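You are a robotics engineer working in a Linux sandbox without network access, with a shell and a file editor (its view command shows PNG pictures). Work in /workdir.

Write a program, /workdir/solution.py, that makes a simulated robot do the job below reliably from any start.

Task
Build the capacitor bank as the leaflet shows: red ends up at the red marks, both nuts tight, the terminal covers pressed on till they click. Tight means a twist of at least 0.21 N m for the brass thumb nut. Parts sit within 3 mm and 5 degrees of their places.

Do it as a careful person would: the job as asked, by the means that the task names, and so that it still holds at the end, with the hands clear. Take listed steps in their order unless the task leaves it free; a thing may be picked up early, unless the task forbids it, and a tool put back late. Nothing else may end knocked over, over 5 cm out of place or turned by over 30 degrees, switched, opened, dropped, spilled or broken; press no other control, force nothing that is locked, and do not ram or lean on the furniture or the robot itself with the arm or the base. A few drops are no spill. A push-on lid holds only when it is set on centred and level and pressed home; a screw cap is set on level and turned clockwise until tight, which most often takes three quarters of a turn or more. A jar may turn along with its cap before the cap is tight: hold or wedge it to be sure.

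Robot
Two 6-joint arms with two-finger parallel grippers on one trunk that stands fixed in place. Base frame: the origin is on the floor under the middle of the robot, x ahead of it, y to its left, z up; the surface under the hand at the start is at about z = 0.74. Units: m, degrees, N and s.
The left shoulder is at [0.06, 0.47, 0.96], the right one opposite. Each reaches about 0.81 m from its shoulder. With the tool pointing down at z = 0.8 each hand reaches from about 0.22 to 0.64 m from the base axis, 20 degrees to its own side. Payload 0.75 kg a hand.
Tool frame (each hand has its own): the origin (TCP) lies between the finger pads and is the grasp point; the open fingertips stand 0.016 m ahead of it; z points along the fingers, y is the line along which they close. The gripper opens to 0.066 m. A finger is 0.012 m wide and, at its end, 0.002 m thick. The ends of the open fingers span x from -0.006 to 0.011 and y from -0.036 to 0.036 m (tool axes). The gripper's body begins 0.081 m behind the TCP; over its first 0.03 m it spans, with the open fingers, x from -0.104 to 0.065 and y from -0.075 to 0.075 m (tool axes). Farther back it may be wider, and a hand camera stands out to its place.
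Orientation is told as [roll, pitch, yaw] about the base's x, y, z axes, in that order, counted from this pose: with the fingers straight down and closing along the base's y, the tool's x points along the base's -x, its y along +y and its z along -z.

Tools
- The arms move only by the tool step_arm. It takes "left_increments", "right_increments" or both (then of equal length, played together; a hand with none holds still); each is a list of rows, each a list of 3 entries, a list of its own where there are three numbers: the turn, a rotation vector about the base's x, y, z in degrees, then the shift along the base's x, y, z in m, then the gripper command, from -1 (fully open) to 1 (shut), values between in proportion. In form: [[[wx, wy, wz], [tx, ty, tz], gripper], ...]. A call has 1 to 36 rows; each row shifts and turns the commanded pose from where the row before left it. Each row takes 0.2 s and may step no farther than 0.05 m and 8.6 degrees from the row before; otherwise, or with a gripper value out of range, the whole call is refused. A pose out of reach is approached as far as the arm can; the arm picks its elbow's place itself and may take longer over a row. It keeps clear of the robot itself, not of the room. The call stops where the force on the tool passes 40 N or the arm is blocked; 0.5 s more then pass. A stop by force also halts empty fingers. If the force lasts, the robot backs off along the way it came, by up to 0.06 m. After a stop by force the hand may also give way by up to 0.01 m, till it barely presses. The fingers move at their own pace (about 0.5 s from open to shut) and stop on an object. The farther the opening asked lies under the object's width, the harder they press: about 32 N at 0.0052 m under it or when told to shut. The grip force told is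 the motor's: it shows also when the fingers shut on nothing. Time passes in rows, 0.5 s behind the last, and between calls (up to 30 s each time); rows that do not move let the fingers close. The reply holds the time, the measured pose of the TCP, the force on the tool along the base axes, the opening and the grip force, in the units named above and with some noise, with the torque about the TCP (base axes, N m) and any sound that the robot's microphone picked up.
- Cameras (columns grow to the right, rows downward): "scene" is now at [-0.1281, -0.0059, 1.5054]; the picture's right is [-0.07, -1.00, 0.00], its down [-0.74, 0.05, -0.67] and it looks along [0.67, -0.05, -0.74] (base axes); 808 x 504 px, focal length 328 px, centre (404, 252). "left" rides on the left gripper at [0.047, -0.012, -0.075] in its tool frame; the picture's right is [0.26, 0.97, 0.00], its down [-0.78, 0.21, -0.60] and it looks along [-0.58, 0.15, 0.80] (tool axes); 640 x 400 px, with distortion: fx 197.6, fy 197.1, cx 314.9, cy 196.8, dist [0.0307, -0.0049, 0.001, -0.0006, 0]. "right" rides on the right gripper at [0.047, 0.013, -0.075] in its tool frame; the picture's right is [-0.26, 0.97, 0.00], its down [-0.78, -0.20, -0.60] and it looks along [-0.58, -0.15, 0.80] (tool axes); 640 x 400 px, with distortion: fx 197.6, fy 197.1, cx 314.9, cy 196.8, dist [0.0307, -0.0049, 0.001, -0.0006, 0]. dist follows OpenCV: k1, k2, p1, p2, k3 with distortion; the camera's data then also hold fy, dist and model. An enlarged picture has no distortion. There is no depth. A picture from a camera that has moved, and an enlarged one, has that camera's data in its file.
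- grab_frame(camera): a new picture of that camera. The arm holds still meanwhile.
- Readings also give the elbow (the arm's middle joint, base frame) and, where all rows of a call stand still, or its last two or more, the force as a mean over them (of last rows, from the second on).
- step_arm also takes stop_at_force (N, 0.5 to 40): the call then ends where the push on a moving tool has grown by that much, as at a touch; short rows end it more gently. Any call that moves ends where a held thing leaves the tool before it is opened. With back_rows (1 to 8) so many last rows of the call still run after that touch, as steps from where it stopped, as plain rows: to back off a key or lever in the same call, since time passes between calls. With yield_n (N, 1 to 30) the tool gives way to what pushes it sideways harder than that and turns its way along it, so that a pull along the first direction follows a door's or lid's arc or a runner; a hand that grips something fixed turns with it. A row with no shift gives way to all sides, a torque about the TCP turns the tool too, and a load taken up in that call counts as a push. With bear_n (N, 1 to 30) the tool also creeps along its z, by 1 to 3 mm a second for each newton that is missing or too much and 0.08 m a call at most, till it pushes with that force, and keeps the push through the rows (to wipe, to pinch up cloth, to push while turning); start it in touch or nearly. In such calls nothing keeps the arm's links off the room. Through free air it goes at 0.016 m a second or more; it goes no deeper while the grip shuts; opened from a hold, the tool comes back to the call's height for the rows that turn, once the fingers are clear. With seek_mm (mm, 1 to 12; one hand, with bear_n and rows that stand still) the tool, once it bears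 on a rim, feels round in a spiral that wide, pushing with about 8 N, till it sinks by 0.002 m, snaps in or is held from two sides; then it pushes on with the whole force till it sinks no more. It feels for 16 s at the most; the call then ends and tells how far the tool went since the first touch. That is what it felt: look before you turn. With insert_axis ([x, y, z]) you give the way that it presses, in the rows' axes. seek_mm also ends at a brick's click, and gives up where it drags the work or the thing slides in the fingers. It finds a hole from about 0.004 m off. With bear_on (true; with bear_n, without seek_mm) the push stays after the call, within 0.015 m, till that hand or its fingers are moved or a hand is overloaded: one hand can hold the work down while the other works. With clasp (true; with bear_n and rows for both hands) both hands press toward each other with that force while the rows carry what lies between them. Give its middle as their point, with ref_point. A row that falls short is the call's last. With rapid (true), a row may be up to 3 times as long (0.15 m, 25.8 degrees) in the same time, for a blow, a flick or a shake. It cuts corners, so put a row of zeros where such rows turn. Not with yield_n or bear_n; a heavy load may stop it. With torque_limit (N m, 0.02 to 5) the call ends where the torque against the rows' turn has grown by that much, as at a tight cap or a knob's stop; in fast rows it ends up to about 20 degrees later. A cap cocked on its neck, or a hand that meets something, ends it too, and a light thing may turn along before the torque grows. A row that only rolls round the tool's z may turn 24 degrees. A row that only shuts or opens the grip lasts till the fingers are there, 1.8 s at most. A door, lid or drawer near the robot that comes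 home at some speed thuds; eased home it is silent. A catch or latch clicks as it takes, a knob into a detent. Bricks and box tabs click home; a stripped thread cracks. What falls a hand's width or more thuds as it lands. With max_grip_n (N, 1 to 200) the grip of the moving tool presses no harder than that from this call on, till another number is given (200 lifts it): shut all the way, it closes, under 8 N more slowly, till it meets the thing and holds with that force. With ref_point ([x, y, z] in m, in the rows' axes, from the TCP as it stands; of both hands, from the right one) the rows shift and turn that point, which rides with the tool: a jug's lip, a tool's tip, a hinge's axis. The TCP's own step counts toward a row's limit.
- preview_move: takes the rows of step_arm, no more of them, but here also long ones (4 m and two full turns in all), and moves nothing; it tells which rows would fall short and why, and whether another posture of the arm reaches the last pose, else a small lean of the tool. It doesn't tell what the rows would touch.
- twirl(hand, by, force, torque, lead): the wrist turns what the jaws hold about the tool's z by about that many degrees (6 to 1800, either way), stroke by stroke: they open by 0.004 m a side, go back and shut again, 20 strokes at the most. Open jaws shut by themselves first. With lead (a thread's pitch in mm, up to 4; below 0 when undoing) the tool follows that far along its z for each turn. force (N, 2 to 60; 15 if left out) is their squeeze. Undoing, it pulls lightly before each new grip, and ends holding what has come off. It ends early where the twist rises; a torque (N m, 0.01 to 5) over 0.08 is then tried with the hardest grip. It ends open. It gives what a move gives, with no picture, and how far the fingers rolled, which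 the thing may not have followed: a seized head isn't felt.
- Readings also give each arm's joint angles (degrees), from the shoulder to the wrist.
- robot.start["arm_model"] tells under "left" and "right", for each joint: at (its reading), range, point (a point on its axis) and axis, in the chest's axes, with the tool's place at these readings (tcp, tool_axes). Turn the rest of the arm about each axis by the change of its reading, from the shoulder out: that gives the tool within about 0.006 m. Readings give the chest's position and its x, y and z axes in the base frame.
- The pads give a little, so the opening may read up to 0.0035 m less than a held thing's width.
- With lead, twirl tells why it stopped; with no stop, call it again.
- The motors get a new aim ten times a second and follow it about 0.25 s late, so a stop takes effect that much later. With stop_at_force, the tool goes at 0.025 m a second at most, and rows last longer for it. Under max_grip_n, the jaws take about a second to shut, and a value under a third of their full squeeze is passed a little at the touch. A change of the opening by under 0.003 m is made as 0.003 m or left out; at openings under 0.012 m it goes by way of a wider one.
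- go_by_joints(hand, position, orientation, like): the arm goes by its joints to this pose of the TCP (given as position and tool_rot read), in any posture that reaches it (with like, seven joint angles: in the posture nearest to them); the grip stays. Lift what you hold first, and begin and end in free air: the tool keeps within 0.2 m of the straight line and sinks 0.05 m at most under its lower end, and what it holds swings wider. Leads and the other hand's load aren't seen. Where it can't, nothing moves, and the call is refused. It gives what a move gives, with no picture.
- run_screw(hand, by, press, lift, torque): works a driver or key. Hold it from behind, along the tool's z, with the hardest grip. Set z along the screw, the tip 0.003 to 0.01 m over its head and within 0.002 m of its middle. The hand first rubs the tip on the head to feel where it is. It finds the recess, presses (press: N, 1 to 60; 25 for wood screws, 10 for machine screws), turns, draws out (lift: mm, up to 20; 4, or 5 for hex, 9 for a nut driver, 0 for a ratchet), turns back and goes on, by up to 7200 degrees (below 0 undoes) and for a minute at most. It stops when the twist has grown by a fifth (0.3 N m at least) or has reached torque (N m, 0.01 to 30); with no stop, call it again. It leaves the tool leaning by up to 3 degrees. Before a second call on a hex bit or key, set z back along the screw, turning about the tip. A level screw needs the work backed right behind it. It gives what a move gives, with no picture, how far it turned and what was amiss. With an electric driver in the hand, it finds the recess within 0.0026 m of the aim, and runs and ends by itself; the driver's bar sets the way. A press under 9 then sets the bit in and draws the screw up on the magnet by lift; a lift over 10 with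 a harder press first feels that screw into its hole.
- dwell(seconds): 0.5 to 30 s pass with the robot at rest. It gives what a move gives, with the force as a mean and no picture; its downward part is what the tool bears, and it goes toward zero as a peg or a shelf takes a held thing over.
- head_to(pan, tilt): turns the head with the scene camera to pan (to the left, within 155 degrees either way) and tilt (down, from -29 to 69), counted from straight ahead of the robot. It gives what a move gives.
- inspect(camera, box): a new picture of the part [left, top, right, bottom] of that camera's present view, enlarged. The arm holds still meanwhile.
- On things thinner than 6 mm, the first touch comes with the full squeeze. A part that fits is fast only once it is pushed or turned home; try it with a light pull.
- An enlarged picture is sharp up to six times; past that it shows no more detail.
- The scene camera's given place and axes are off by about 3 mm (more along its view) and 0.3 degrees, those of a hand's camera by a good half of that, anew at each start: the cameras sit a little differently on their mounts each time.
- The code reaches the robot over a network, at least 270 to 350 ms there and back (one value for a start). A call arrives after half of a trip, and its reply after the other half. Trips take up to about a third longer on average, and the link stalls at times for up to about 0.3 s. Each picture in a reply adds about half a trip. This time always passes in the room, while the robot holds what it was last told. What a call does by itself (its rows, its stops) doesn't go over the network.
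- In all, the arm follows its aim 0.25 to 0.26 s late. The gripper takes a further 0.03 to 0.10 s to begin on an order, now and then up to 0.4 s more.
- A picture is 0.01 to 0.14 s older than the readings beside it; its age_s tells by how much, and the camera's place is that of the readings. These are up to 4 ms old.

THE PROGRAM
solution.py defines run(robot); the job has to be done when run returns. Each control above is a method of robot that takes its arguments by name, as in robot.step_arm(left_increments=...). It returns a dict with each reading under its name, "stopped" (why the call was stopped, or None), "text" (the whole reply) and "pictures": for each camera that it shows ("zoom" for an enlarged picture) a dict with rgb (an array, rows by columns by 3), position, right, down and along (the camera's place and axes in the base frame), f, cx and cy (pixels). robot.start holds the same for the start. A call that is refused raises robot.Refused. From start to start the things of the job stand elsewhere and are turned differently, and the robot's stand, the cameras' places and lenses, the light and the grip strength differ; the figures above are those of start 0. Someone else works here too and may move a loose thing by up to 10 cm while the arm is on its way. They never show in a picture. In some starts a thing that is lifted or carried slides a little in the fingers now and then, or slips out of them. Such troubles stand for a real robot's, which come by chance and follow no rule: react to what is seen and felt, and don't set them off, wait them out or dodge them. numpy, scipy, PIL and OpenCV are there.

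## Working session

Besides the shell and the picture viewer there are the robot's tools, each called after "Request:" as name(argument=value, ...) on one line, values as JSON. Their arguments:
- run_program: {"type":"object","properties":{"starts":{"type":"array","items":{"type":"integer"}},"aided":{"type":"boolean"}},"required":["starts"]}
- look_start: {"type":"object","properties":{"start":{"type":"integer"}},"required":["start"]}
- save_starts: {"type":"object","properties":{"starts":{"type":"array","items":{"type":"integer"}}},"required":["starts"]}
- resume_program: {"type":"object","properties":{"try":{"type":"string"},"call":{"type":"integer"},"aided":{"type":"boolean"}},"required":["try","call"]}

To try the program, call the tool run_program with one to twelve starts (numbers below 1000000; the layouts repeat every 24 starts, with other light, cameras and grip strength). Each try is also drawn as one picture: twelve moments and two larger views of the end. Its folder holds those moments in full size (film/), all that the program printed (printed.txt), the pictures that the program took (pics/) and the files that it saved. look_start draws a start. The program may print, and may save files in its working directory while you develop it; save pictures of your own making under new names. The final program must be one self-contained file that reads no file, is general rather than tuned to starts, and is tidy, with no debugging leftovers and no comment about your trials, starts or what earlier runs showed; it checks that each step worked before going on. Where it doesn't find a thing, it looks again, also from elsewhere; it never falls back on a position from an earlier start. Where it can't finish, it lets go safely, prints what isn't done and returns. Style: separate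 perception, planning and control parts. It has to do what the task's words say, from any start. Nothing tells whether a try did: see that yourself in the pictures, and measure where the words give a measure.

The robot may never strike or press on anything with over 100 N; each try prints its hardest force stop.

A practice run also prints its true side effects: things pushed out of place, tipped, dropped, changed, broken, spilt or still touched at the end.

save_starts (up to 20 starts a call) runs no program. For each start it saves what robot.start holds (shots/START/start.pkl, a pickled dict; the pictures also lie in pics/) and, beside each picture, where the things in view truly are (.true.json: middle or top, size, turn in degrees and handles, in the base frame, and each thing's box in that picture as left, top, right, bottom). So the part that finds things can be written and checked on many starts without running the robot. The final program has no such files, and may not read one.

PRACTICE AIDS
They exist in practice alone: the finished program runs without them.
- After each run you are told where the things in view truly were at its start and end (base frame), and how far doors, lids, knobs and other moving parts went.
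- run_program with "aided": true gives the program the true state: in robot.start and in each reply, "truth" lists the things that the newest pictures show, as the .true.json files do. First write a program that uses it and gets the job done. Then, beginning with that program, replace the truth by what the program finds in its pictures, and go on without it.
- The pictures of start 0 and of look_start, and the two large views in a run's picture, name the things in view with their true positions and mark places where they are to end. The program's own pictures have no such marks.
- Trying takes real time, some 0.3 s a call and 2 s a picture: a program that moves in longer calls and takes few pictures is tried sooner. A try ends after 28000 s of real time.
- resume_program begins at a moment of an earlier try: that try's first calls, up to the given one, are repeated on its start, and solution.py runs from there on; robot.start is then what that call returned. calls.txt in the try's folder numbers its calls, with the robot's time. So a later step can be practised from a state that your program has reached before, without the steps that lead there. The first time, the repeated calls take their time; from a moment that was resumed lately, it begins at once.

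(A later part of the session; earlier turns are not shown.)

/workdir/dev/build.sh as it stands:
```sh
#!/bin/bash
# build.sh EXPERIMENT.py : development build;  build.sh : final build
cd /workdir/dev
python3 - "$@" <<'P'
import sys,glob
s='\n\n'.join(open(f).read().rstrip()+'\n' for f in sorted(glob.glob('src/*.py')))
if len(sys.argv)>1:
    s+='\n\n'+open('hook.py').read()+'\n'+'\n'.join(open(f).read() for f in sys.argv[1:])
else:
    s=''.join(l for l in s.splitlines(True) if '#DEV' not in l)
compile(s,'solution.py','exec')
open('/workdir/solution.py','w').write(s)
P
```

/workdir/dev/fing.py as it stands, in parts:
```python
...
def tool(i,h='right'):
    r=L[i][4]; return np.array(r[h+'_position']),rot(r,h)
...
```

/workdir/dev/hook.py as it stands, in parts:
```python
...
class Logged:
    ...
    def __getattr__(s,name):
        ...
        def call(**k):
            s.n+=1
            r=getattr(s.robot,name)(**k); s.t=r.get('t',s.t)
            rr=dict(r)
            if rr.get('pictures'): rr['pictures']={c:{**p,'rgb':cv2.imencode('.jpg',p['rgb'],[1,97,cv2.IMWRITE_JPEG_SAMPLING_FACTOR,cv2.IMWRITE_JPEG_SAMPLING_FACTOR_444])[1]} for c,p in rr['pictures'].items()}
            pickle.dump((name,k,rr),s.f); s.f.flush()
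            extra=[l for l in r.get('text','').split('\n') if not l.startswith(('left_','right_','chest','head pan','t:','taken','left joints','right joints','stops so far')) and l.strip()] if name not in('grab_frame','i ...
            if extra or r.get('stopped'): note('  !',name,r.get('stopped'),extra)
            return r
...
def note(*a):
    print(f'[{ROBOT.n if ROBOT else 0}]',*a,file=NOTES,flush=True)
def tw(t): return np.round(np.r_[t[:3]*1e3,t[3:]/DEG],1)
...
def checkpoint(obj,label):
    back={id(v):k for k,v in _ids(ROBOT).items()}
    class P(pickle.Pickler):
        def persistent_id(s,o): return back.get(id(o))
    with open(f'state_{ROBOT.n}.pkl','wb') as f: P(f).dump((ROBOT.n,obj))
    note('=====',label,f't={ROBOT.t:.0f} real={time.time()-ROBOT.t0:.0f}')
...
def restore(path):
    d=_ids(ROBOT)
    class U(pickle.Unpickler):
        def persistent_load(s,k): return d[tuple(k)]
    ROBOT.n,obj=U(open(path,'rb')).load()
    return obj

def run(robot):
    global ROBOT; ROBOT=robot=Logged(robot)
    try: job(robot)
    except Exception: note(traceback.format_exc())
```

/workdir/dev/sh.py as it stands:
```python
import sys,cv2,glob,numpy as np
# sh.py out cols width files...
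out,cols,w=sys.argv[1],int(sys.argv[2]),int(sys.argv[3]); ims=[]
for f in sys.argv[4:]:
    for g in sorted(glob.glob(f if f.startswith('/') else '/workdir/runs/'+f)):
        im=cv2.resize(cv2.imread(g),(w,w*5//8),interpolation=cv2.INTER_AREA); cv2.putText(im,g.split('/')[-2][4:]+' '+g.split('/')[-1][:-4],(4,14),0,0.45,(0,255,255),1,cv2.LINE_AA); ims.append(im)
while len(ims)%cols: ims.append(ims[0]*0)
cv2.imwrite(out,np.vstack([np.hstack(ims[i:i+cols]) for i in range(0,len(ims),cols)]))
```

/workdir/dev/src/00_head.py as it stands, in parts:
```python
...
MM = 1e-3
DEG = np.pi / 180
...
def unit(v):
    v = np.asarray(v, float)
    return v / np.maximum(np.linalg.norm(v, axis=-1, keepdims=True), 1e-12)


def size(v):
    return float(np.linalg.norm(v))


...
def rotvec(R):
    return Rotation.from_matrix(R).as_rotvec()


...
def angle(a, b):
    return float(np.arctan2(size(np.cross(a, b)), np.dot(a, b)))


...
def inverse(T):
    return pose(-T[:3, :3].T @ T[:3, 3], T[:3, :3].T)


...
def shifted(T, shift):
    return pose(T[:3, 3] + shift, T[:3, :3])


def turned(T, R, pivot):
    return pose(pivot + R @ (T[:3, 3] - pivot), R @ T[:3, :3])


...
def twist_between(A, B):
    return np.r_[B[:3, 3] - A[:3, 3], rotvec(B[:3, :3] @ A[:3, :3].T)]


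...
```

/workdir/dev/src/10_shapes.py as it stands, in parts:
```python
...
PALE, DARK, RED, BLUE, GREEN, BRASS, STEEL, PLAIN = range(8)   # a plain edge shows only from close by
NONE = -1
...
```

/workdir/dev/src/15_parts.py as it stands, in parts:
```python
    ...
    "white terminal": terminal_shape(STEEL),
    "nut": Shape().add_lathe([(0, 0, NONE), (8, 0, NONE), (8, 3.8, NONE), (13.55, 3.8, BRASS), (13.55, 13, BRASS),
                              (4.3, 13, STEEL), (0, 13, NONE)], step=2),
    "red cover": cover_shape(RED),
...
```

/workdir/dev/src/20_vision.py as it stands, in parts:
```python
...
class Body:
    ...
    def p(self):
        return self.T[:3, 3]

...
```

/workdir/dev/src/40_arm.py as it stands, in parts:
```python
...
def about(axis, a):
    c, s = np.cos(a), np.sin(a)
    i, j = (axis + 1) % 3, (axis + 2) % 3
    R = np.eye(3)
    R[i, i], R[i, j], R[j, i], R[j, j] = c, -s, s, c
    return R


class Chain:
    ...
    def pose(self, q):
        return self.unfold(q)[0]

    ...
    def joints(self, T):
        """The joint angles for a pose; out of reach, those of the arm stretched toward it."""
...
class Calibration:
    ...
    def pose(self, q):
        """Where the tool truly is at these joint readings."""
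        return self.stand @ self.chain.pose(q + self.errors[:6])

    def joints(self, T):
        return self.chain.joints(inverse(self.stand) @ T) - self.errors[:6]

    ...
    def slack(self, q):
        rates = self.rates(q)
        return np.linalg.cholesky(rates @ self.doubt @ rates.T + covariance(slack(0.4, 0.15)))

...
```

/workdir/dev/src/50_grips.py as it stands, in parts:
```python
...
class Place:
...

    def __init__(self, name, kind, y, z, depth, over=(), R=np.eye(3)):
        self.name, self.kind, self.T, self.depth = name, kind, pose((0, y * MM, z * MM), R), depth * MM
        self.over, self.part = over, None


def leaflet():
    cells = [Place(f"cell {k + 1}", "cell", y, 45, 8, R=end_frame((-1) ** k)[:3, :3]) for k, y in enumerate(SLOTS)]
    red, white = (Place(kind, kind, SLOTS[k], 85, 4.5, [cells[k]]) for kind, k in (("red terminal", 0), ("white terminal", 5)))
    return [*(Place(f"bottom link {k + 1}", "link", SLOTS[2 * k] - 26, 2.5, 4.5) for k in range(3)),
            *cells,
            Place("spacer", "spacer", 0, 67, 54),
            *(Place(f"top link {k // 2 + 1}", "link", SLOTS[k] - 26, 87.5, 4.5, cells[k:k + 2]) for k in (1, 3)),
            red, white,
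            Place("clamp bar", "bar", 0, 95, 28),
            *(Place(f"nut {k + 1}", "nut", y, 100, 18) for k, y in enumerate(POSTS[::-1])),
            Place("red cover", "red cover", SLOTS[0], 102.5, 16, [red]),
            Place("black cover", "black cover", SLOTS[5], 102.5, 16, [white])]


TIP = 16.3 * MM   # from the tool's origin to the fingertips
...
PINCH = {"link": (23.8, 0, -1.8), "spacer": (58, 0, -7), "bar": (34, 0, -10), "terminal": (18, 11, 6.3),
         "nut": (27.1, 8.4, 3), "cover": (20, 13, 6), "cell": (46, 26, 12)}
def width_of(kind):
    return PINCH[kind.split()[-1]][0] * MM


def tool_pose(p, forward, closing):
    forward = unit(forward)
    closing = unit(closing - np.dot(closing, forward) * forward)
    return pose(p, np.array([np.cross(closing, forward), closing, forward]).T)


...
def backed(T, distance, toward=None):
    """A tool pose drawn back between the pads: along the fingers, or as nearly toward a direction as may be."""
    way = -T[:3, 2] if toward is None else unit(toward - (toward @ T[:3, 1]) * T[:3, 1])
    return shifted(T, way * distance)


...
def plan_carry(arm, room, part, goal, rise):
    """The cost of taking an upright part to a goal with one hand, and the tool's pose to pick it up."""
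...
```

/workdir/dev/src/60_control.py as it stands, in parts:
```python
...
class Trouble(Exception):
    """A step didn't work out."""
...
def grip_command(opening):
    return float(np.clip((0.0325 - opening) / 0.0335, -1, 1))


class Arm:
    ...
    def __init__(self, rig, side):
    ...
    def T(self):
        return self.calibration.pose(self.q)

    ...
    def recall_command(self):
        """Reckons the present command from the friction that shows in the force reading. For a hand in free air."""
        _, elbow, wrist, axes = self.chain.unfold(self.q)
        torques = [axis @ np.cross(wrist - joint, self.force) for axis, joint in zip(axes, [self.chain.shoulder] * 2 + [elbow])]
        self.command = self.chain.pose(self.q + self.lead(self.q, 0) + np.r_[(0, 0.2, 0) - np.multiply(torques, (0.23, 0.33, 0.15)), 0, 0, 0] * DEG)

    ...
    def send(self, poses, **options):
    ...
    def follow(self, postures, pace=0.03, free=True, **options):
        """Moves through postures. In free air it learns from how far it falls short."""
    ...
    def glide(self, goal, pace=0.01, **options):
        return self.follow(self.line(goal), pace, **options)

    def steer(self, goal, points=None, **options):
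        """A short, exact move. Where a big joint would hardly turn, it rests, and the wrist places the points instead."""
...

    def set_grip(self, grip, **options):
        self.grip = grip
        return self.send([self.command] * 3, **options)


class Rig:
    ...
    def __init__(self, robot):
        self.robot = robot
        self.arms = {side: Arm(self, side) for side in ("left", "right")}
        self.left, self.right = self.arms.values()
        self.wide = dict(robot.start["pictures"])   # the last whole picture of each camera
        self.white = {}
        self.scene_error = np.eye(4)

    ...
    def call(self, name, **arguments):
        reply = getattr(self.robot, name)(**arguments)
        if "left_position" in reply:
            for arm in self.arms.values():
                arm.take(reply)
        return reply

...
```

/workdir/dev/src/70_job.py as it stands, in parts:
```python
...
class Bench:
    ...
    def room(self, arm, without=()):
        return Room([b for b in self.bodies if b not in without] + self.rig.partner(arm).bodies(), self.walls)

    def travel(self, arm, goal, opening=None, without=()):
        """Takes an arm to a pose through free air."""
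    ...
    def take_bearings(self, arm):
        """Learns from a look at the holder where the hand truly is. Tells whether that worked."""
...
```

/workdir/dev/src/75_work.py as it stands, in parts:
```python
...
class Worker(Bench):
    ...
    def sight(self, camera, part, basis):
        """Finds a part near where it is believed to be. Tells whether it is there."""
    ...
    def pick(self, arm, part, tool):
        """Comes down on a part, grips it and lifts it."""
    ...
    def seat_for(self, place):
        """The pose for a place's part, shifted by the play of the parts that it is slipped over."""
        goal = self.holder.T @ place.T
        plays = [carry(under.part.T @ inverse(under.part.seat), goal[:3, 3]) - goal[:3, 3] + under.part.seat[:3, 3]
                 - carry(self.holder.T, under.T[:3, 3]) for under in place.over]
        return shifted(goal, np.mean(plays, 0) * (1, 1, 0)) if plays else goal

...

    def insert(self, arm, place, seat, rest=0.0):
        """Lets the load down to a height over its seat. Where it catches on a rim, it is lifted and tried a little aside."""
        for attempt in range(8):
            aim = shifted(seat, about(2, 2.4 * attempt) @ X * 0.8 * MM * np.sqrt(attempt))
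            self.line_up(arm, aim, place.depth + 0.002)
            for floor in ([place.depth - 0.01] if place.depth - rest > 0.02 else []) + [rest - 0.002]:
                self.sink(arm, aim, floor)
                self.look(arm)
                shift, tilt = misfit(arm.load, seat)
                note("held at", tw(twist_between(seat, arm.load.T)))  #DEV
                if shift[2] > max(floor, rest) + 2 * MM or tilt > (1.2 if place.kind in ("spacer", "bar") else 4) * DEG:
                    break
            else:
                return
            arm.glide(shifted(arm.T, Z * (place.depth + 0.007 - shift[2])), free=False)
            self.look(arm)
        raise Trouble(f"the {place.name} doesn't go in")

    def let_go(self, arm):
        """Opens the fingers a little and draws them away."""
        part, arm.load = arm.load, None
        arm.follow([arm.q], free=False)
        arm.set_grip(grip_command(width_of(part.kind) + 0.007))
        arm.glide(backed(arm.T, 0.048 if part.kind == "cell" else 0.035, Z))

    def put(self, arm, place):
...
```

```bash
cd /workdir/dev; python3 sh.py /tmp/a.jpg 3 640 '020_start1/pics/80[789]*.png' '020_start1/pics/81[234]*.png'; sed -n 1,60p /workdir/runs/020_start1/notes.txt | cut -c1-200
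```

```text
[720] lean 0.06375063081212622
[721] travel right 3 [ 1.2  0.8  1.3  0.3 -0.   0.1] q [  6.29  20.8  114.6   -1.11  45.96  -3.33]
[722] bearings right 0.92 36 [-0.2  0.3  0.2  0.1 -0.   0. ] sd [1.  0.7 1.7 0.4 0.5 0.2]
[723] sight right nut 0.90 124 [ 0.1  0.5  0.  -0.   0.   0.6] sd [0.1 0.  0.1 0.2 0.2 1.3]
[724]   down 0.018 [ 0.2  0.4  1.5  0.4 -0.1 -0.4]
[725] sight right nut 0.91 127 [ 0.1 -0.3  0.  -0.1 -0.   0. ] sd [0.1 0.  0.1 0.2 0.2 1.5]
[726]   down 0.007 [ 0.1 -0.1  0.4 -0.1 -0.1  0.2]
[727]   down 0.002 [ 1.   0.3  0.1 -0.1 -0.3  0.3]
[728]   down 0 [ 0.5  0.2  0.3 -0.1 -0.1  0.1]
[729] grasp nut 26.4 [-8.7 -0.6  5.5] [ 0.6  0.1  0.  -0.1 -0.1  0.1]
[731] sight right nut 0.85 110 [ 0.2  0.  -0.2  0.5 -0.1  0. ] sd [0.1 0.1 0.2 0.3 0.3 0.6]
[732] travel right 3 [-1.1 -2.9 -0.   0.1  0.5 -0.2] q [21.05 20.72 89.56 -2.06 71.69  5.  ]
[733] bearings right 0.72 524 [-0.5  0.1  0.5 -0.1 -0.  -0.1] sd [0.5 0.2 0.4 0.1 0.2 0. ]
[734] sight right nut 0.78 110 [-0.   0.1  0.   0.3  0.  -0. ] sd [0.1 0.1 0.1 0.3 0.3 0.6]
[735]   bring 0.012 [-0.3 -1.3 -0.3]
[736] bearings right 0.74 474 [ 0.1 -0.2  0.4 -0.1 -0.  -0. ] sd [0.4 0.3 0.4 0.1 0.2 0. ]
[737] sight right nut 0.73 110 [ 0.3 -0.  -0.4  0.  -0.4  0. ] sd [0.2 0.1 0.2 0.3 0.3 0.6]
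[738]   bring 0.005 [-0.1 -0.8  0.5]
[739]   line 0.020000000000000004 [-0.1 -0.1 -0.8] [-0.1  0.2 -0.1]
[739] ===== over t=1289 real=27
[740]   sink 3.0 [0. 0.] [-0.2 -0.1 15.6  0.   0.1 -0.1]
[741]   sink 3.0 [0. 0.] [-0.5 -0.2 12.6  0.   0.1 -0.1]
[742]   sink 3.0 [0. 0.] [-0.3  0.3 10.   0.1  0.2 -0.1]
[743]   sink 3.0 [0. 0.] [ 0.1  0.   7.   0.1  0.  -0.3]
[744]   sink 3.0 [0. 0.] [ 0.3  0.   7.   0.1  0.  -0.3]
[745]   sink 4.2 [0.2 0. ] [ 0.5  0.   6.6  0.2 -0.1 -0.3]
[746]   sink 5.4 [0.4 0. ] [ 0.5  0.   6.6  0.2 -0.1 -0.2]
[747]   sink 6.6 [0.5 0. ] [ 0.6  0.   6.6  0.2 -0.2 -0.2]
[748] bearings right 0.78 449 [-0.5 -0.   0.5  0.  -0.1 -0. ] sd [0.4 0.2 0.3 0.1 0.2 0. ]
[749] sight right nut 0.95 109 [-0.6 -0.   0.9  0.4  0.2  0. ] sd [0.1 0.1 0.1 0.2 0.2 0.6]
[749] held [ 0.   0.   7.8  0.5 -0.  -0.1]
[750] ===== on t=1300 real=91
[751]   ! twirl the grip shut on nothing ['fingers rolled: 151.0', 'strokes: 4', 'stopped: the grip shut on nothing']
[751] t: 1386.7
left_position: [0.2284, 0.4914, 1.0798]
left_tool_rot: [-3.3, 0.6, 2.4]
left_force: [0.7, -0.9, -0.1]
left_mean force: [-0.12, -0.06, 0.02]
left_ft_torque: [-0.01, 0.02, -0.01]
left_grip_width: 0.0661
left_finger_force: 0.0
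left_joint angles: [-10.9, -35.2, 0.0, 117.5, 3.2, 98.7, -8.1]
left_elbow: [-0.0621, 0.446, 1.2402]
right_position: [0.4732, -0.3207, 0.8695]
right_tool_rot: [-0.6, -3.0, -127.4]
right_force: [4.9, 1.3, 4.4]
right_mean force: [5.95, 1.44, 5.49]
right_ft_torque: [-0.14, 0.17, 0.03]
right_grip_width: 0.0336
right_finger_force: 13.2
right_joint angles: [20.4, 25.3, 0.0, 91.8, -1.2, 65.7, 148.2]
right_elbow: [0.2309, -0.407, 1.2059]
chest position: [-0.0001, 0.0001, 0.9599]
chest axes: [[1.0, 0.0, 0.0], [0.0, 1.0, 0.0], [0.0, 0.0, 1.0]]
head pan, tilt: [0.0, 51.9]
fingers rolled: 151.0
strokes: 4
stopped: the grip shut on nothing
[752] bearings right 0.73 412 [-0.  -0.   0.3 -0.   0.   0.1] sd [0.2 0.2 0.3 0.1 0.1 0.1]
[753] sight right nut 0.56 100 [-6.2  2.4  0.3  4.8 -1.9 -0.1] sd [0.1 0.1 0.2 0.4 0.3 2. ]
```

View /tmp/a.jpg

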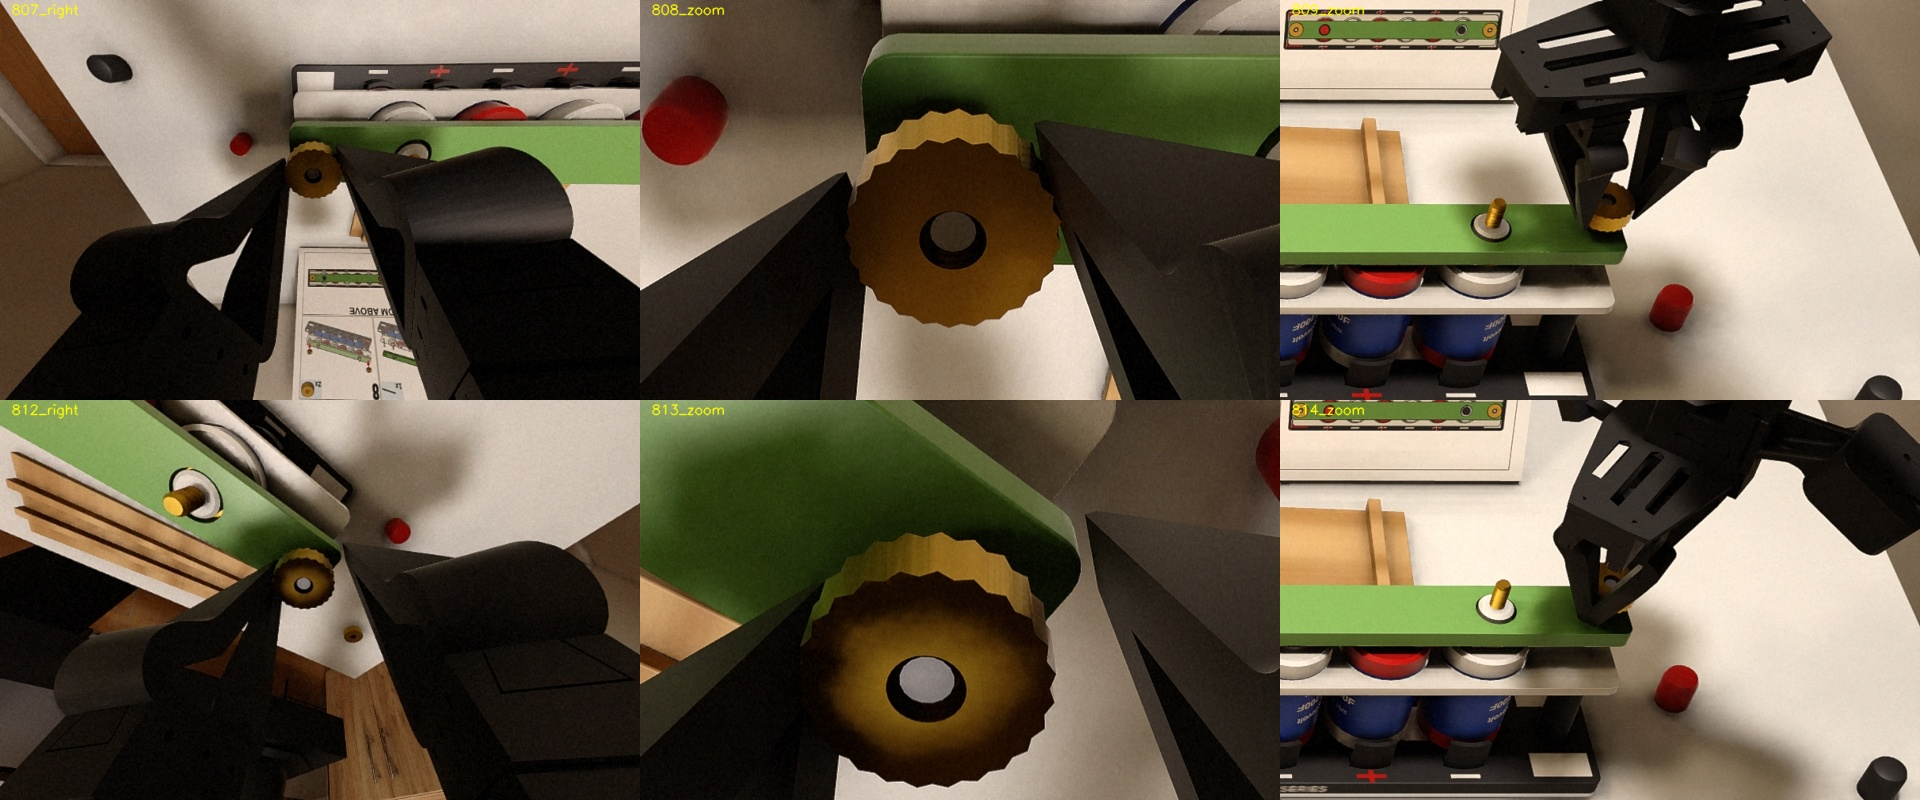

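```bash
cd /workdir/dev; python3 fitlathe.py '020_start1/c*nut.pkl' 13.5 2>&1 | tail; ls /workdir/runs/020_start1/c* 2>/dev/null | head; cat fitlathe.py; cat > exp11.py <<'E'
def job(robot):
    B=restore('/workdir/runs/020_start1/state_750.pkl'); rig=B.rig; arm=rig.right
    seat=B.seat; part=arm.load; pivot=seat[:3,3]
    def arc(T,sweep):
        count=int(abs(sweep)/0.125)+1
        return [arm.calibration.joints(turned(T,about(2,sweep*k/count),pivot)) for k in range(1,count+1)]
    def state(label):
        note(label,'tool',tw(twist_between(seat@grip,arm.T)),'q5',round(arm.q[5]/DEG,1),'cmd',round(arm.chain.joints(arm.command)[5]/DEG,1),'open',round(arm.opening*1e3,1),'F',arm.force,'M',arm.torque)
    grip=inverse(arm.hold)
    state('begin')
    arm.follow([arm.q],free=False); state('neutral')
    r=arm.follow(arc(arm.T,-120*DEG),free=False,torque_limit=0.25); state('turned')
    arm.load=None; B.seated.append(part); part.seat=part.T
    for k in range(10):
        arm.set_grip(grip_command(0.037)); state('open')
        back=(arm.q[5]+120*DEG)
        arm.follow(arc(arm.T,back),free=False); state('back')
        B.take_bearings(arm)
        part.T=pose(np.r_[pivot[:2],part.p[2]],seat[:3,:3])
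        B.sight('right',part,slack(np.array([.5,.5,1.5]),0.5)); note('NUT',tw(twist_between(seat,part.T))); part.seat=part.T
        yaw=rotvec(arm.T[:3,:3]@(seat@grip)[:3,:3].T)[2]
        goal=turned(shifted(seat,Z*(part.p[2]-seat[2,3]))@grip,about(2,yaw),pivot)
        for _ in range(3):
            if size(arm.T[:3,3]-goal[:3,3])<0.9*MM: break
            arm.steer(goal); state('steer')
        arm.set_grip(1.0); state('shut')
        checkpoint(B,'stroke')
        r=arm.follow(arc(arm.T,-250*DEG),free=False,torque_limit=0.25); state('turned')
        if r['stopped']:
            note(r['text']); rig.call('dwell',seconds=1); state('dwell'); arm.recall_command(); break
    arm.set_grip(grip_command(0.037)); state('open')
    B.take_bearings(arm); B.sight('right',part,slack(np.array([.5,.5,1.5]),0.5)); note('NUT',tw(twist_between(seat,part.T)))
    checkpoint(B,'end')
    arm.glide(backed(arm.T,0.03,Z))
E
./build.sh exp11.py
```

```text
median 1.01 median 0.95 median 0.91 median 0.86 median 0.84 median 0.78 median 0.78 median 0.76 
n 8
radii ['4.3->4.29±0.01', '13.6->13.50±0.00']
z ['3.8->3.80±0.00', '13.0->12.61±0.07']
/workdir/runs/020_start1/c0722_bearings.pkl
/workdir/runs/020_start1/c0723_nut.pkl
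/workdir/runs/020_start1/c0725_nut.pkl
/workdir/runs/020_start1/c0731_nut.pkl
/workdir/runs/020_start1/c0733_bearings.pkl
/workdir/runs/020_start1/c0734_nut.pkl
/workdir/runs/020_start1/c0736_bearings.pkl
/workdir/runs/020_start1/c0737_nut.pkl
/workdir/runs/020_start1/c0748_bearings.pkl
/workdir/runs/020_start1/c0749_nut.pkl
# fitlathe.py GLOB [r z fixed ring] : fits the rings of a lathe shape to saved close-ups
exec(open('/workdir/dev/lib.py').read())
files=sorted(f for g in sys.argv[1].split(',') for f in glob.glob('/workdir/runs/'+g)); sym='cell' in sys.argv[1]
fixr=float(sys.argv[2]); data=[]
for f in files:
    v,part,basis,others=load_case(f)
    tr,_=locate(v,[part],part,basis,others)
    (tr,),_=refine([v],[part],{part:slack(3,3)},others,reaches=(4,3))
    if tr.support()[0]>0.5: data.append((v,part,tr,tr.rows.copy()))
def ring(rows):
    r=np.linalg.norm(rows[:,:2],axis=1)*1e3; z=rows[:,2]*1e3; fl=np.abs(rows[:,5])>0.9
    return [(round(a,1),None if f else round(abs(b) if sym else b,1)) for a,b,f in zip(r,z,fl)]
rings=sorted({k for d in data for k in ring(d[3]) if k[1] is not None},key=lambda k:(k[1],k[0])); radii=sorted({k[0] for k in rings}); zs=sorted({k[1] for k in rings})
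n=len(radii)+len(zs); x=np.zeros(n)
for it,reach in enumerate([6,5,4,3,3,2.5,2.5,2.5]):
    H=np.zeros((n,n)); g=np.zeros(n); keep=[]; res=[]
    for v,part,tr,rows0 in data:
        ks=ring(rows0); D=np.zeros((len(ks),3,n)); out=unit(rows0[:,:3]*(1,1,0))
        for i,(r,z) in enumerate(ks):
            D[i,:,radii.index(r)]=out[i]*MM
            if z is not None: D[i,2,len(radii)+zs.index(z)]=MM*(np.sign(rows0[i,2]) if sym else 1)
        tr.rows=rows0.copy(); tr.rows[:,:3]+=D@x; tr.update(); off,sure=tr.match(reach)
        M=np.einsum('ni,nij->nj',tr.normal,tr.motion(part)); A=np.einsum('ni,ij,njk->nk',M[:,:3],part.T[:3,:3],D); Bm=M@slack(3,3)
        w=sure/(1+(off/(0.35*reach))**2)**2/0.5**2
        N=np.linalg.inv(Bm.T@(Bm*w[:,None])+np.eye(6)); C=A.T@(Bm*w[:,None]); b=Bm.T@(w*off)
        H+=A.T@(A*w[:,None])-C@N@C.T; g+=A.T@(w*off)-C@N@b; keep.append((part,N,C,b)); res+=list(off[sure>.3])
    P=np.eye(n)*1.0; t=np.zeros(n); k=int(np.argmin(np.abs(np.array(radii)-fixr))); P[k,k]=1e7; t[k]=fixr-radii[k]
    if not sym: P[len(radii),len(radii)]=1e7
    dx=np.linalg.solve(H+P,g+P@(t-x)); x+=dx
    for part,N,C,b in keep: part.T=nudged(part.T,slack(3,3)@(N@(b-C.T@dx)))
    print('median',np.median(np.abs(res)).round(2),end=' ')
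sd=np.sqrt(np.diag(np.linalg.inv(H+P)))
print('\nn',len(data)); print('radii',[f'{a}->{a+d:.2f}±{s:.2f}' for a,d,s in zip(radii,x,sd)]); print('z',[f'{a}->{a+d:.2f}±{s:.2f}' for a,d,s in zip(zs,x[len(radii):],sd[len(radii):])])
```

Request:
resume_program(try="020_start1", call=750)

```text
start 1: the program ran to its end; ended at 1597 s after 105 calls; force stops 0; side effects: none; picture: runs/021_start1/film.png
truly, at the start (base frame, m): capacitor cell middle [0.312, 0.274, 0.763], turned 149.0 degrees; capacitor cell middle [0.471, 0.228, 0.792], turned 74.0 degrees; capacitor cell middle [0.384, 0.044, 0.763], turned 109.0 degrees; capacitor cell middle [0.395, 0.152, 0.792], turned 102.0 degrees; capacitor cell middle [0.678, 0.145, 0.763], turned -29.0 degrees; capacitor cell middle [0.547, 0.228, 0.792], turned 130.0 degrees; link bar middle [0.329, -0.117, 0.756], turned 5.0 degrees; link bar middle [0.333, -0.168, 0.756], turned 2.0 degrees; link bar middle [0.337, -0.22, 0.756], turned 4.0 degrees; link bar middle [0.341, -0.272, 0.756], turned 6.0 degrees; link bar middle [0.344, -0.324, 0.756], turned 3.0 degrees; cell spacer middle [0.565, -0.13, 0.759], turned -93.0 degrees; clamp bar middle [0.642, -0.134, 0.761], turned -93.0 degrees; red terminal middle [0.665, -0.42, 0.756], turned -38.0 degrees; white terminal middle [0.575, -0.433, 0.756], turned 63.0 degrees; red terminal cover middle [0.505, -0.394, 0.751], turned 80.0 degrees
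truly, at the end (base frame, m): capacitor cell middle [0.467, -0.053, 0.799], turned 148.0 degrees; capacitor cell middle [0.469, 0.0, 0.799], turned -126.0 degrees; capacitor cell middle [0.464, -0.157, 0.799], turned 148.0 degrees; capacitor cell middle [0.466, -0.105, 0.799], turned 26.0 degrees; capacitor cell middle [0.462, -0.26, 0.799], turned 148.0 degrees; capacitor cell middle [0.464, -0.208, 0.799], turned -174.0 degrees; link bar middle [0.468, -0.026, 0.756], turned 88.0 degrees; link bar middle [0.466, -0.079, 0.841], turned 88.0 degrees; cell spacer middle [0.465, -0.13, 0.821], turned -92.0 degrees; clamp bar middle [0.466, -0.131, 0.855], turned -91.0 degrees; red terminal middle [0.469, -0.001, 0.855], turned -7.0 degrees; white terminal middle [0.463, -0.262, 0.856], turned 87.0 degrees; red terminal cover middle [0.505, -0.394, 0.751], turned 80.0 degrees; brass thumb nut middle [0.46, -0.315, 0.859], turned -147.0 degrees; black terminal cover middle [0.439, -0.492, 0.751], turned -120.0 degrees; brass thumb nut middle [0.366, -0.464, 0.746], turned 57.0 degrees
```

```bash
cd /workdir/dev; ./nt 021_start1 begin | grep -v -e '^left' -e '^chest' -e bearings -e 'sight right' | cut -c1-200 | head -120
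```

```text
[750] begin tool [0 -0.2 7.8 0.5 0 -0.1] q5 5.5 cmd 5.4 open 26.4 F [-0.6 -1 17.7] M [-0.14 0.49 -0.1]
[751] neutral tool [-0.3 0 7.8 0.5 0 -0.2] q5 5.5 cmd 5.5 open 26.1 F [2.9 2.3 0.5] M [-0.28 0.23 0]
[752] turned tool [-0.8 -0.3 7.4 1 -0.3 -119.8] q5 123.7 cmd 124.2 open 26.1 F [4.9 2.7 -10.3] M [-0.03 -0.48 0.12]
[753] open tool [-0.8 -0.4 7.6 1 -0.2 -119.9] q5 123.7 cmd 124.2 open 37.1 F [-3.3 -1.1 -2.2] M [0.04 -0.37 0.06]
[755] back tool [-1.4 -0.5 7.6 -0.7 0.4 123.7] q5 -118.7 cmd -118.7 open 37.1 F [9.9 5.4 -2.4] M [-0.21 0.17 0.02]
[757] NUT [0.5 -0.5 7.9 -0.2 -0.6 0]
[758] shut tool [-1.3 0 7.7 -0.9 0.3 123.8] q5 -118.6 cmd -118.7 open 26.7 F [7.7 2.9 -2] M [-0.03 0.28 -0.08]
[758] ===== stroke t=1324 real=68
[760] turned tool [-0.7 -0.6 6.8 1.4 0.9 -125.9] q5 128.7 cmd 129.3 open 26.1 F [22.4 9 0.3] M [-0.22 0.28 0.08]
[761] open tool [-0.6 -0.6 7 1.4 0.9 -125.9] q5 128.7 cmd 129.3 open 37.1 F [-2.5 -0.9 -0.2] M [0.02 -0.35 0.02]
[763] back tool [-0.3 0.4 9.6 -2.2 -0.4 122.6] q5 -116.9 cmd -117.2 open 37.1 F [8.2 4.8 -3.4] M [-0.06 -0.04 -0.01]
[765] NUT [0.2 -0.3 6.7 0 0 0]
[766] steer tool [1.7 1.4 7.5 -1.3 -1 122.7] q5 -117.8 cmd -118.0 open 37.1 F [-16.2 -5.3 -1.1] M [0.06 -0.41 0.02]
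[767] steer tool [1.5 1.7 7.9 -0.7 -0.9 122.4] q5 -117.8 cmd -118.1 open 37.1 F [-16.7 -4.8 -1.7] M [0.04 -0.39 0.07]
[768] steer tool [-0.1 0.3 5.9 -0.1 -0.1 122.5] q5 -117.9 cmd -118.1 open 37.1 F [-4.2 -1.9 2.2] M [0.23 -0.35 -0.02]
[769] shut tool [-0.7 -0.1 5.6 -0.1 0.2 122.4] q5 -117.7 cmd -118.1 open 26.7 F [0.9 0.7 4.3] M [0.09 0.05 -0.07]
[769] ===== stroke t=1354 real=153
[771] turned tool [-3 -0.6 4.9 0.1 0.5 -127] q5 130.4 cmd 131.1 open 26.7 F [16.7 6.6 -11.3] M [-0.1 -0.28 0.12]
[772] open tool [-2.9 -0.7 5.1 0.1 0.5 -127] q5 130.4 cmd 131.1 open 37.7 F [-4.6 -1.2 -2.1] M [0.08 -0.39 0.03]
[774] back tool [-2.6 -0.3 6.9 -0.4 -0.1 123.1] q5 -118.3 cmd -118.8 open 37.7 F [5.1 1.8 -4.6] M [0.18 -0.39 -0.02]
[776] NUT [-0.3 -0.3 5.8 -0.2 0 0]
[777] steer tool [-0.9 0.2 7.9 -0.4 -0.1 123.3] q5 -118.3 cmd -118.5 open 37.7 F [-16.5 -5.2 -1.7] M [0.06 -0.4 0.04]
[778] steer tool [-0.9 0.1 7.4 -0.3 -0.1 123.3] q5 -118.4 cmd -118.7 open 37.7 F [-0.8 0.6 3] M [0.16 -0.19 -0.06]
[779] steer tool [-1.2 -0.2 6.1 -0.2 0.1 123.3] q5 -118.4 cmd -118.6 open 37.7 F [-0.9 -0.8 3.2] M [0.06 -0.05 0]
[780] shut tool [-1.4 -0.3 5.9 -0.1 0.2 123.3] q5 -118.4 cmd -118.6 open 27.0 F [-5.4 -3.8 2.6] M [0.28 -0.39 -0.04]
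[780] ===== stroke t=1383 real=238
[782] turned tool [-2.6 -0.9 5 0.2 0.8 -126] q5 129.4 cmd 130.3 open 27.0 F [19.5 8.2 -10.5] M [-0.19 -0.2 0.12]
[783] open tool [-2.6 -0.9 5.2 0.1 0.9 -126] q5 129.3 cmd 130.3 open 37.1 F [-3.1 0.1 -0.8] M [0.07 -0.37 0.01]
[785] back tool [-3.5 0.5 6.4 -0.4 -0.5 122.9] q5 -117.9 cmd -118.4 open 37.1 F [3.1 1.7 -3.9] M [0.24 -0.37 -0.07]
[787] NUT [-0.1 -0.2 4.9 0 -0.1 0]
[788] steer tool [-2 0.1 3.7 0 -0.1 123.3] q5 -118.2 cmd -118.4 open 37.1 F [-15.5 -4.9 0.5] M [-0.1 -0.03 0.03]
[789] steer tool [-1.7 0.4 4.1 0.1 -0.3 123.3] q5 -118.3 cmd -118.3 open 37.1 F [-3.6 -1.5 -5.3] M [-0.04 -0.17 0.02]
[790] steer tool [-1.9 0.8 4.2 0.2 -0.2 123.3] q5 -118.2 cmd -118.2 open 37.1 F [13 5.3 -0.1] M [-0.01 0.29 -0.05]
[791] shut tool [-2.1 0.8 4.1 0.2 -0.2 123.3] q5 -118.2 cmd -118.2 open 26.4 F [12.9 5.8 0.3] M [-0.11 0.41 0]
[791] ===== stroke t=1413 real=326
[793] turned tool [-2.8 -1.9 3.4 -0.8 0.7 -126] q5 129.8 cmd 130.9 open 26.4 F [24.4 10.9 -5.5] M [-0.37 0.11 0.12]
[794] open tool [-2.8 -1.9 3.6 -0.7 0.8 -126.1] q5 129.8 cmd 130.9 open 37.4 F [-1.5 -0.3 -0.7] M [-0.02 -0.13 -0.01]
[796] back tool [-4 0.5 6 -0.1 -0.6 123.3] q5 -118.4 cmd -118.8 open 37.4 F [-3 -0.5 -1.9] M [-0.13 0.1 0.01]
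[798] NUT [0.1 -0.4 4.5 -0.2 -0.2 0]
[799] steer tool [-1.4 0.2 4.2 0.2 -0.3 123.7] q5 -118.6 cmd -118.4 open 37.4 F [-16.2 -5.2 -1.1] M [0.14 -0.23 -0.05]
[800] shut tool [-1.2 0 4.2 0.6 0.2 123.7] q5 -118.6 cmd -118.4 open 26.7 F [-16.2 -6.4 0.2] M [0.26 -0.43 -0.02]
[800] ===== stroke t=1440 real=412
[802] turned tool [-2.5 -1.2 3.6 -0.2 0 -125.9] q5 130.4 cmd 131.3 open 26.4 F [15.9 8.3 -9.5] M [0.1 -0.72 0.13]
[803] open tool [-2.4 -1.3 3.8 -0.2 0 -126] q5 130.5 cmd 131.3 open 37.4 F [-1.3 -0.3 -0.6] M [-0.01 -0.16 0.02]
[805] back tool [-3 -1 5.5 0.2 0.4 123.8] q5 -118.4 cmd -119.0 open 37.4 F [-4.8 -1.6 -4.2] M [0.22 -0.25 -0.09]
[807] NUT [-0.1 0 3.4 0.6 0 0]
[808] steer tool [-4.7 -2.9 1.6 0.8 1.4 124.1] q5 -118.5 cmd -118.5 open 37.4 F [4.5 0.5 6.4] M [-0.1 0.43 -0.02]
[809] steer tool [-3.1 -0.8 0.9 0.6 0.6 124.1] q5 -118.6 cmd -118.5 open 37.4 F [4.6 2.3 -2.6] M [-0.27 0.37 0.04]
[810] steer tool [-2.8 -0.6 1.1 0.6 0.5 124] q5 -118.6 cmd -118.4 open 37.4 F [-2.3 -0.7 -1.4] M [-0.25 0.34 0.01]
[811] shut tool [-2 0.3 1.6 0.4 0 124] q5 -118.6 cmd -118.4 open 27.0 F [6.2 2 0.2] M [-0.32 0.49 -0.02]
[811] ===== stroke t=1468 real=494
[813] turned tool [-1.4 -1 0.5 0.2 0.4 -126.3] q5 130.7 cmd 130.9 open 27.0 F [10.7 4 -11.1] M [0.22 -0.43 0.03]
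[814] open tool [-1.4 -1.1 0.6 0.2 0.4 -126.3] q5 130.7 cmd 130.9 open 38.0 F [-0.9 0.4 0.4] M [-0.04 -0.13 0.02]
[816] back tool [-1 -0.5 2 -0.8 -0.4 123.6] q5 -117.8 cmd -118.5 open 38.0 F [0.4 -0.2 -3.4] M [0.21 -0.35 -0.05]
[818] NUT [-0.3 0 2.1 0.3 0.7 0]
[819] shut tool [-0.7 -0.8 2.2 -0.9 -0.4 123.7] q5 -117.7 cmd -118.5 open 27.0 F [-2 -1 0.8] M [0.18 -0.23 -0.06]
[819] ===== stroke t=1493 real=567
[821] turned tool [-0.7 -0.1 1.7 0.6 1.7 -126.3] q5 129.8 cmd 130.5 open 26.7 F [14.3 5.3 -5.8] M [0.1 -0.3 0.08]
[822] open tool [-0.7 -0.2 1.9 0.6 1.7 -126.3] q5 129.8 cmd 130.5 open 37.7 F [-1.8 0.2 -0.5] M [-0.05 -0.13 -0.01]
[824] back tool [-2.1 -2.1 2.9 -1.9 -0.8 123.2] q5 -116.9 cmd -117.0 open 37.7 F [14.8 6.2 -1.5] M [-0.26 0.37 0]
[826] NUT [0 -0.1 1.3 0 -0.2 0]
[827] steer tool [2.2 0.6 2.8 -1.3 -0.6 122.9] q5 -116.8 cmd -117.3 open 37.7 F [-16.8 -5.3 -1.5] M [0.03 -0.45 0.02]
[828] steer tool [-1.4 0 -0.1 0.3 0.1 123] q5 -117.4 cmd -117.6 open 37.7 F [-12.1 -5.1 0.9] M [0.08 -0.37 0.04]
[829] steer tool [-1.9 0.6 -0.4 0.7 0 122.9] q5 -117.4 cmd -117.8 open 37.7 F [0.2 0.1 -3.2] M [-0.02 -0.26 0]
[830] shut tool [-1.8 0.8 -0.3 0.6 0.1 123] q5 -117.4 cmd -117.8 open 26.4 F [2.3 0.9 -0.6] M [0.01 0.4 -0.12]
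[830] ===== stroke t=1523 real=659
[832] turned tool [-2.4 -1.3 -0.8 0 0.1 -126.4] q5 131.2 cmd 131.9 open 26.4 F [18.9 7.6 -9.6] M [0.05 -0.16 0.01]
[833] open tool [-2.4 -1.3 -0.6 0 0.1 -126.4] q5 131.2 cmd 131.9 open 37.4 F [-2 -1 -0.8] M [-0.03 -0.15 0.01]
[835] back tool [-2.1 0 0 -0.2 -0.2 124.5] q5 -118.8 cmd -119.2 open 37.4 F [10.2 3.8 -1.5] M [0 0.32 -0.08]
[837] NUT [0 -0.2 0.6 -0.2 0 0]
[838] shut tool [-1.5 0.1 0.6 -0.1 -0.1 124.7] q5 -118.7 cmd -119.2 open 27.0 F [-0.9 -0.4 -2] M [0.16 -0.41 0]
[838] ===== stroke t=1549 real=752
[840] turned tool [-1.7 -0.3 -0.2 0.1 0.9 -125] q5 129.4 cmd 129.8 open 27.0 F [19.3 8 -5.7] M [0.06 -0.07 0.06]
[841] open tool [-1.7 -0.3 0 0.2 0.8 -125.1] q5 129.6 cmd 129.8 open 36.8 F [-1.3 0.1 0] M [-0.03 -0.12 0.01]
[843] back tool [-1.4 -0.8 1.2 -1 -0.4 124.4] q5 -118.2 cmd -118.6 open 36.8 F [14.6 6.8 -0.3] M [-0.22 0.35 0.03]
[845] NUT [0.1 0 -0.5 0 -0.6 0]
[846] steer tool [1.1 -0.2 1.7 -0.7 -0.4 124.5] q5 -118.4 cmd -118.7 open 36.8 F [-15.7 -5.9 -0.3] M [0.06 -0.43 0.05]
[847] steer tool [-0.1 0.4 -0.3 0 -0.2 124.5] q5 -118.5 cmd -118.8 open 36.8 F [-2.1 -1.5 3.3] M [0.01 -0.34 0.05]
[848] steer tool [-3.2 -0.4 -2.7 0.5 0.3 124.5] q5 -118.5 cmd -118.7 open 36.8 F [11.4 5.2 -1.3] M [0.04 -0.25 0.01]
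[849] shut tool [-3.1 0.9 -2.2 0.5 0 124.5] q5 -118.6 cmd -118.7 open 26.7 F [2.2 1.5 -0.9] M [0.04 -0.31 0.03]
[849] ===== stroke t=1578 real=829
[851] turned tool [-3.5 -1.8 -3 -0.5 0.4 -125] q5 130.0 cmd 130.5 open 27.0 F [14 6 -7.9] M [0.14 -0.33 0.09]
[852] open tool [-3.5 -1.9 -2.9 -0.5 0.4 -125] q5 129.9 cmd 130.5 open 38.0 F [-0.2 0 -0.3] M [-0.02 -0.12 0.06]
[854] NUT [-0.3 0.6 -1.2 0.1 -0.7 0]
[854] ===== end t=1593 real=894
```

```bash
cd /workdir/dev; python3 - <<'E'
import re
p='src/15_parts.py'; s=open(p).read()
s=s.replace("(8, 3.8, NONE), (13.55, 3.8, BRASS), (13.55, 13, BRASS),\n                              (4.3, 13, STEEL), (0, 13, NONE)]","(8, 4, NONE), (13.5, 4, BRASS), (13.5, 12.8, BRASS),\n                              (4.3, 12.8, STEEL), (0, 12.8, NONE)]")
open(p,'w').write(s)
p='src/50_grips.py'; s=open(p).read()
s=s.replace('''    def __init__(self, name, kind, y, z, depth, over=(), R=np.eye(3)):
        self.name, self.kind, self.T, self.depth = name, kind, pose((0, y * MM, z * MM), R), depth * MM
        self.over, self.part = over, None''','''    def __init__(self, name, kind, y, z, depth, over=(), rest=0, R=np.eye(3)):
        self.name, self.kind, self.T, self.depth = name, kind, pose((0, y * MM, z * MM), R), depth * MM
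        self.rest = rest * MM   # how far above its place the part stops, till it is screwed or pressed down
        self.over, self.part = over, None''')
s=s.replace('"nut", y, 100, 18)','"nut", y, 100, 18, rest=8)')
s+='''

def turning_stance(arm, nut, seat):
    """The lean and the tool's pose for turning a nut on its post: as upright as the reach allows, the wrist mid-way."""
    knurl = np.r_[seat[:2, 3], nut.p[2] + PINCH["nut"][1] * MM]
    out = unit((knurl - arm.chain.shoulder) * (1, 1, 0))
    for lean in np.arange(0, 45, 0.5) * DEG:
        lowest = seat[2, 3] + max(4 * MM, 2.5 * MM + 21 * MM * np.sin(lean))
        T = tool_pose(knurl, np.sin(lean) * out - np.cos(lean) * Z, np.cross(Z, out)) \\
            @ pose(Z * (min(knurl[2] - lowest, 8 * MM) - TIP))
        if arm.calibration.joints(T)[2] > arm.chain.BENT + 24 * DEG:
            break
    return lean, T
'''
open(p,'w').write(s)
p='src/60_control.py'; s=open(p).read()
s=s.replace('''    def set_grip(self''','''    def roll(self, to, pace=22 * DEG, **options):
        """Turns only the last joint, to an angle."""
        sweep = to - self.chain.joints(self.command)[5]
        count = int(abs(sweep) / pace) + 1
        return self.send([self.command @ pose(R=about(2, sweep * min(k + 1, count) / count)) for k in range(count + 1)], **options)

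    def relax(self):
        """Takes the strain off the joints."""
        self.follow([self.q], free=False)

    def set_grip(self''')
open(p,'w').write(s)
p='src/75_work.py'; s=open(p).read()
s=s.replace("def insert(self, arm, place, seat, rest=0.0):","def insert(self, arm, place, seat):").replace('''        for attempt in range(8):
            aim =''','''        rest = place.rest
        for attempt in range(8):
            aim =''').replace("        arm.follow([arm.q], free=False)\n","        arm.relax()\n")
open(p,'w').write(s)
p='hook.py'; s=open(p).read()
s=s.replace("r=getattr(s.robot,name)(**k); s.t=r.get('t',s.t)\n            rr=dict(r)","w=time.time(); r=getattr(s.robot,name)(**k); s.t=r.get('t',s.t)\n            rr=dict(r,real=time.time()-w)")
s=s.replace("def run(robot):",'''def renew(B):
    old=B.places; B.places=leaflet()
    for a,b in zip(old,B.places): b.part=a.part
def run(robot):''')
open(p,'w').write(s)
E
cat > src/77_fasten.py <<'E'
# ======================================================================================
# Control: screwing down the nuts and pressing on the covers
# ======================================================================================

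PITCH = 1.25 * MM
ROLL = 155 * DEG   # how far the wrist rolls either way


class Fitter(Worker):
    """The robot's skills with parts that have to be made fast."""

    def nut_height(self, arm, place):
        """Measures how far a nut stands above the bar."""
        nut = place.part
        self.take_bearings(arm)
        if not self.sight(arm.side, nut, slack(np.array([0.4, 0.4, 1.5]), np.array([0.4, 0.4, 0]))):
            raise Trouble(f"{place.name} doesn't show on its post")
        seat = self.seat_for(place)
        nut.T = nut.seat = shifted(seat, Z * (nut.p[2] - seat[2, 3]))
        return nut.p[2] - seat[2, 3]

    def straddle(self, arm, place):
        """Centres the open fingers on a nut, whatever the wrist's roll."""
        for attempt in range(4):
            stance = turning_stance(arm, place.part, self.seat_for(place))[1]
            goal = stance @ pose(R=about(2, arm.q[5] - arm.calibration.joints(stance)[5]))
            miss = twist_between(goal, arm.T)
            note("  straddle", tw(miss))  #DEV
            if size(miss[:2]) < 1.8 * MM and -1.2 * MM < miss[2] < 2 * MM and size(miss[3:]) < 2.5 * DEG:
                break
            arm.steer(goal)
        if attempt:
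            arm.relax()

    def reach_nut(self, place):
        """Brings the hand that reaches a nut best to it."""
        seat = self.seat_for(place)
        arm = min(self.rig.arms.values(), key=lambda arm: turning_stance(arm, place.part, seat)[0])
        lean, stance = turning_stance(arm, place.part, seat)
        note("reach", arm.side, lean / DEG)  #DEV
        self.travel(arm, backed(stance, 0.04), width_of("nut") + 0.011)
        self.nut_height(arm, place)
        for gap in (0.015, 0.004):
            arm.steer(backed(stance, gap))
        return arm

    def run_down(self, arm, place):
        """Spins a nut down with a light grip, till it all but touches the bar."""
        nut = place.part
        height = self.nut_height(arm, place)
        for stroke in range(14):
            sweep = min((height - 0.4 * MM) / PITCH * 2 * np.pi, 2 * ROLL)
            if sweep < 60 * DEG:
                return
            arm.roll(-sweep / 2, torque_limit=0.6)
            self.straddle(arm, place)
            arm.set_grip(grip_command(width_of("nut") - 0.003))
            note("shut", arm.opening * 1e3)  #DEV
            reply = arm.roll(sweep / 2, torque_limit=0.3)
            note("rolled", arm.q / DEG, arm.force, arm.torque)  #DEV
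            arm.set_grip(grip_command(width_of("nut") + 0.011))
            nut.T = nut.seat = shifted(nut.T, -Z * PITCH * sweep / (2 * np.pi))
            height = self.nut_height(arm, place)
            note("HEIGHT", height * 1e3)  #DEV
        raise Trouble(f"{place.name} doesn't run down")
E
cat > exp12.py <<'E'
def job(robot):
    B=restore('/workdir/runs/019_start1/state_720.pkl'); rig=B.rig; arm=rig.right; B.__class__=Fitter; renew(B)
    bar=B.places[14].part; bar.T=bar.seat
    for place in B.places[15:17]:
        goal=B.holder.T@place.T
        (cost,tool),part=min(((plan_carry(arm,B.room(arm,[p]),p,goal,place.depth+0.02),p) for p in B.loose if p.kind==place.kind),key=lambda o:o[0][0])
        note('lean',angle(tool[:3,2],-Z)/DEG)
        B.pick(arm,part,tool); B.put(arm,place); part.seat=part.T
        checkpoint(B,place.name+' on')
    for place in B.places[15:17]:
        arm=B.reach_nut(place); B.run_down(arm,place)
        checkpoint(B,place.name+' down')
E
./build.sh exp12.py
```

```text
(no output)
```

Request:
resume_program(try="019_start1", call=720)

```text
start 1: the program ran to its end; ended at 1802 s after 340 calls; force stops 1, the hardest at 40 N; side effects: none; picture: runs/022_start1/film.png
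truly, at the start (base frame, m): capacitor cell middle [0.312, 0.274, 0.763], turned 149.0 degrees; capacitor cell middle [0.471, 0.228, 0.792], turned 74.0 degrees; capacitor cell middle [0.384, 0.044, 0.763], turned 109.0 degrees; capacitor cell middle [0.395, 0.152, 0.792], turned 102.0 degrees; capacitor cell middle [0.678, 0.145, 0.763], turned -29.0 degrees; capacitor cell middle [0.547, 0.228, 0.792], turned 130.0 degrees; link bar middle [0.329, -0.117, 0.756], turned 5.0 degrees; link bar middle [0.333, -0.168, 0.756], turned 2.0 degrees; link bar middle [0.337, -0.22, 0.756], turned 4.0 degrees; link bar middle [0.341, -0.272, 0.756], turned 6.0 degrees; link bar middle [0.344, -0.324, 0.756], turned 3.0 degrees; cell spacer middle [0.565, -0.13, 0.759], turned -93.0 degrees; clamp bar middle [0.642, -0.134, 0.761], turned -93.0 degrees; red terminal middle [0.665, -0.42, 0.756], turned -38.0 degrees; white terminal middle [0.575, -0.433, 0.756], turned 63.0 degrees; red terminal cover middle [0.505, -0.394, 0.751], turned 80.0 degrees
truly, at the end (base frame, m): capacitor cell middle [0.463, -0.052, 0.799], turned 150.0 degrees; capacitor cell middle [0.463, 0.002, 0.799], turned -124.0 degrees; capacitor cell middle [0.464, -0.155, 0.799], turned 150.0 degrees; capacitor cell middle [0.464, -0.103, 0.799], turned 28.0 degrees; capacitor cell middle [0.467, -0.259, 0.799], turned 149.0 degrees; capacitor cell middle [0.466, -0.207, 0.799], turned -172.0 degrees; link bar middle [0.463, -0.025, 0.756], turned 90.0 degrees; link bar middle [0.466, -0.233, 0.756], turned 91.0 degrees; cell spacer middle [0.465, -0.129, 0.821], turned -89.0 degrees; clamp bar middle [0.465, -0.129, 0.849], turned -89.0 degrees; red terminal middle [0.463, 0.001, 0.855],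 turned -5.0 degrees; white terminal middle [0.467, -0.259, 0.855], turned 89.0 degrees; red terminal cover middle [0.505, -0.394, 0.751], turned 80.0 degrees; brass thumb nut middle [0.466, -0.314, 0.86], turned -117.0 degrees; black terminal cover middle [0.439, -0.492, 0.751], turned -120.0 degrees; brass thumb nut middle [0.463, 0.054, 0.86], turned 95.0 degrees
```

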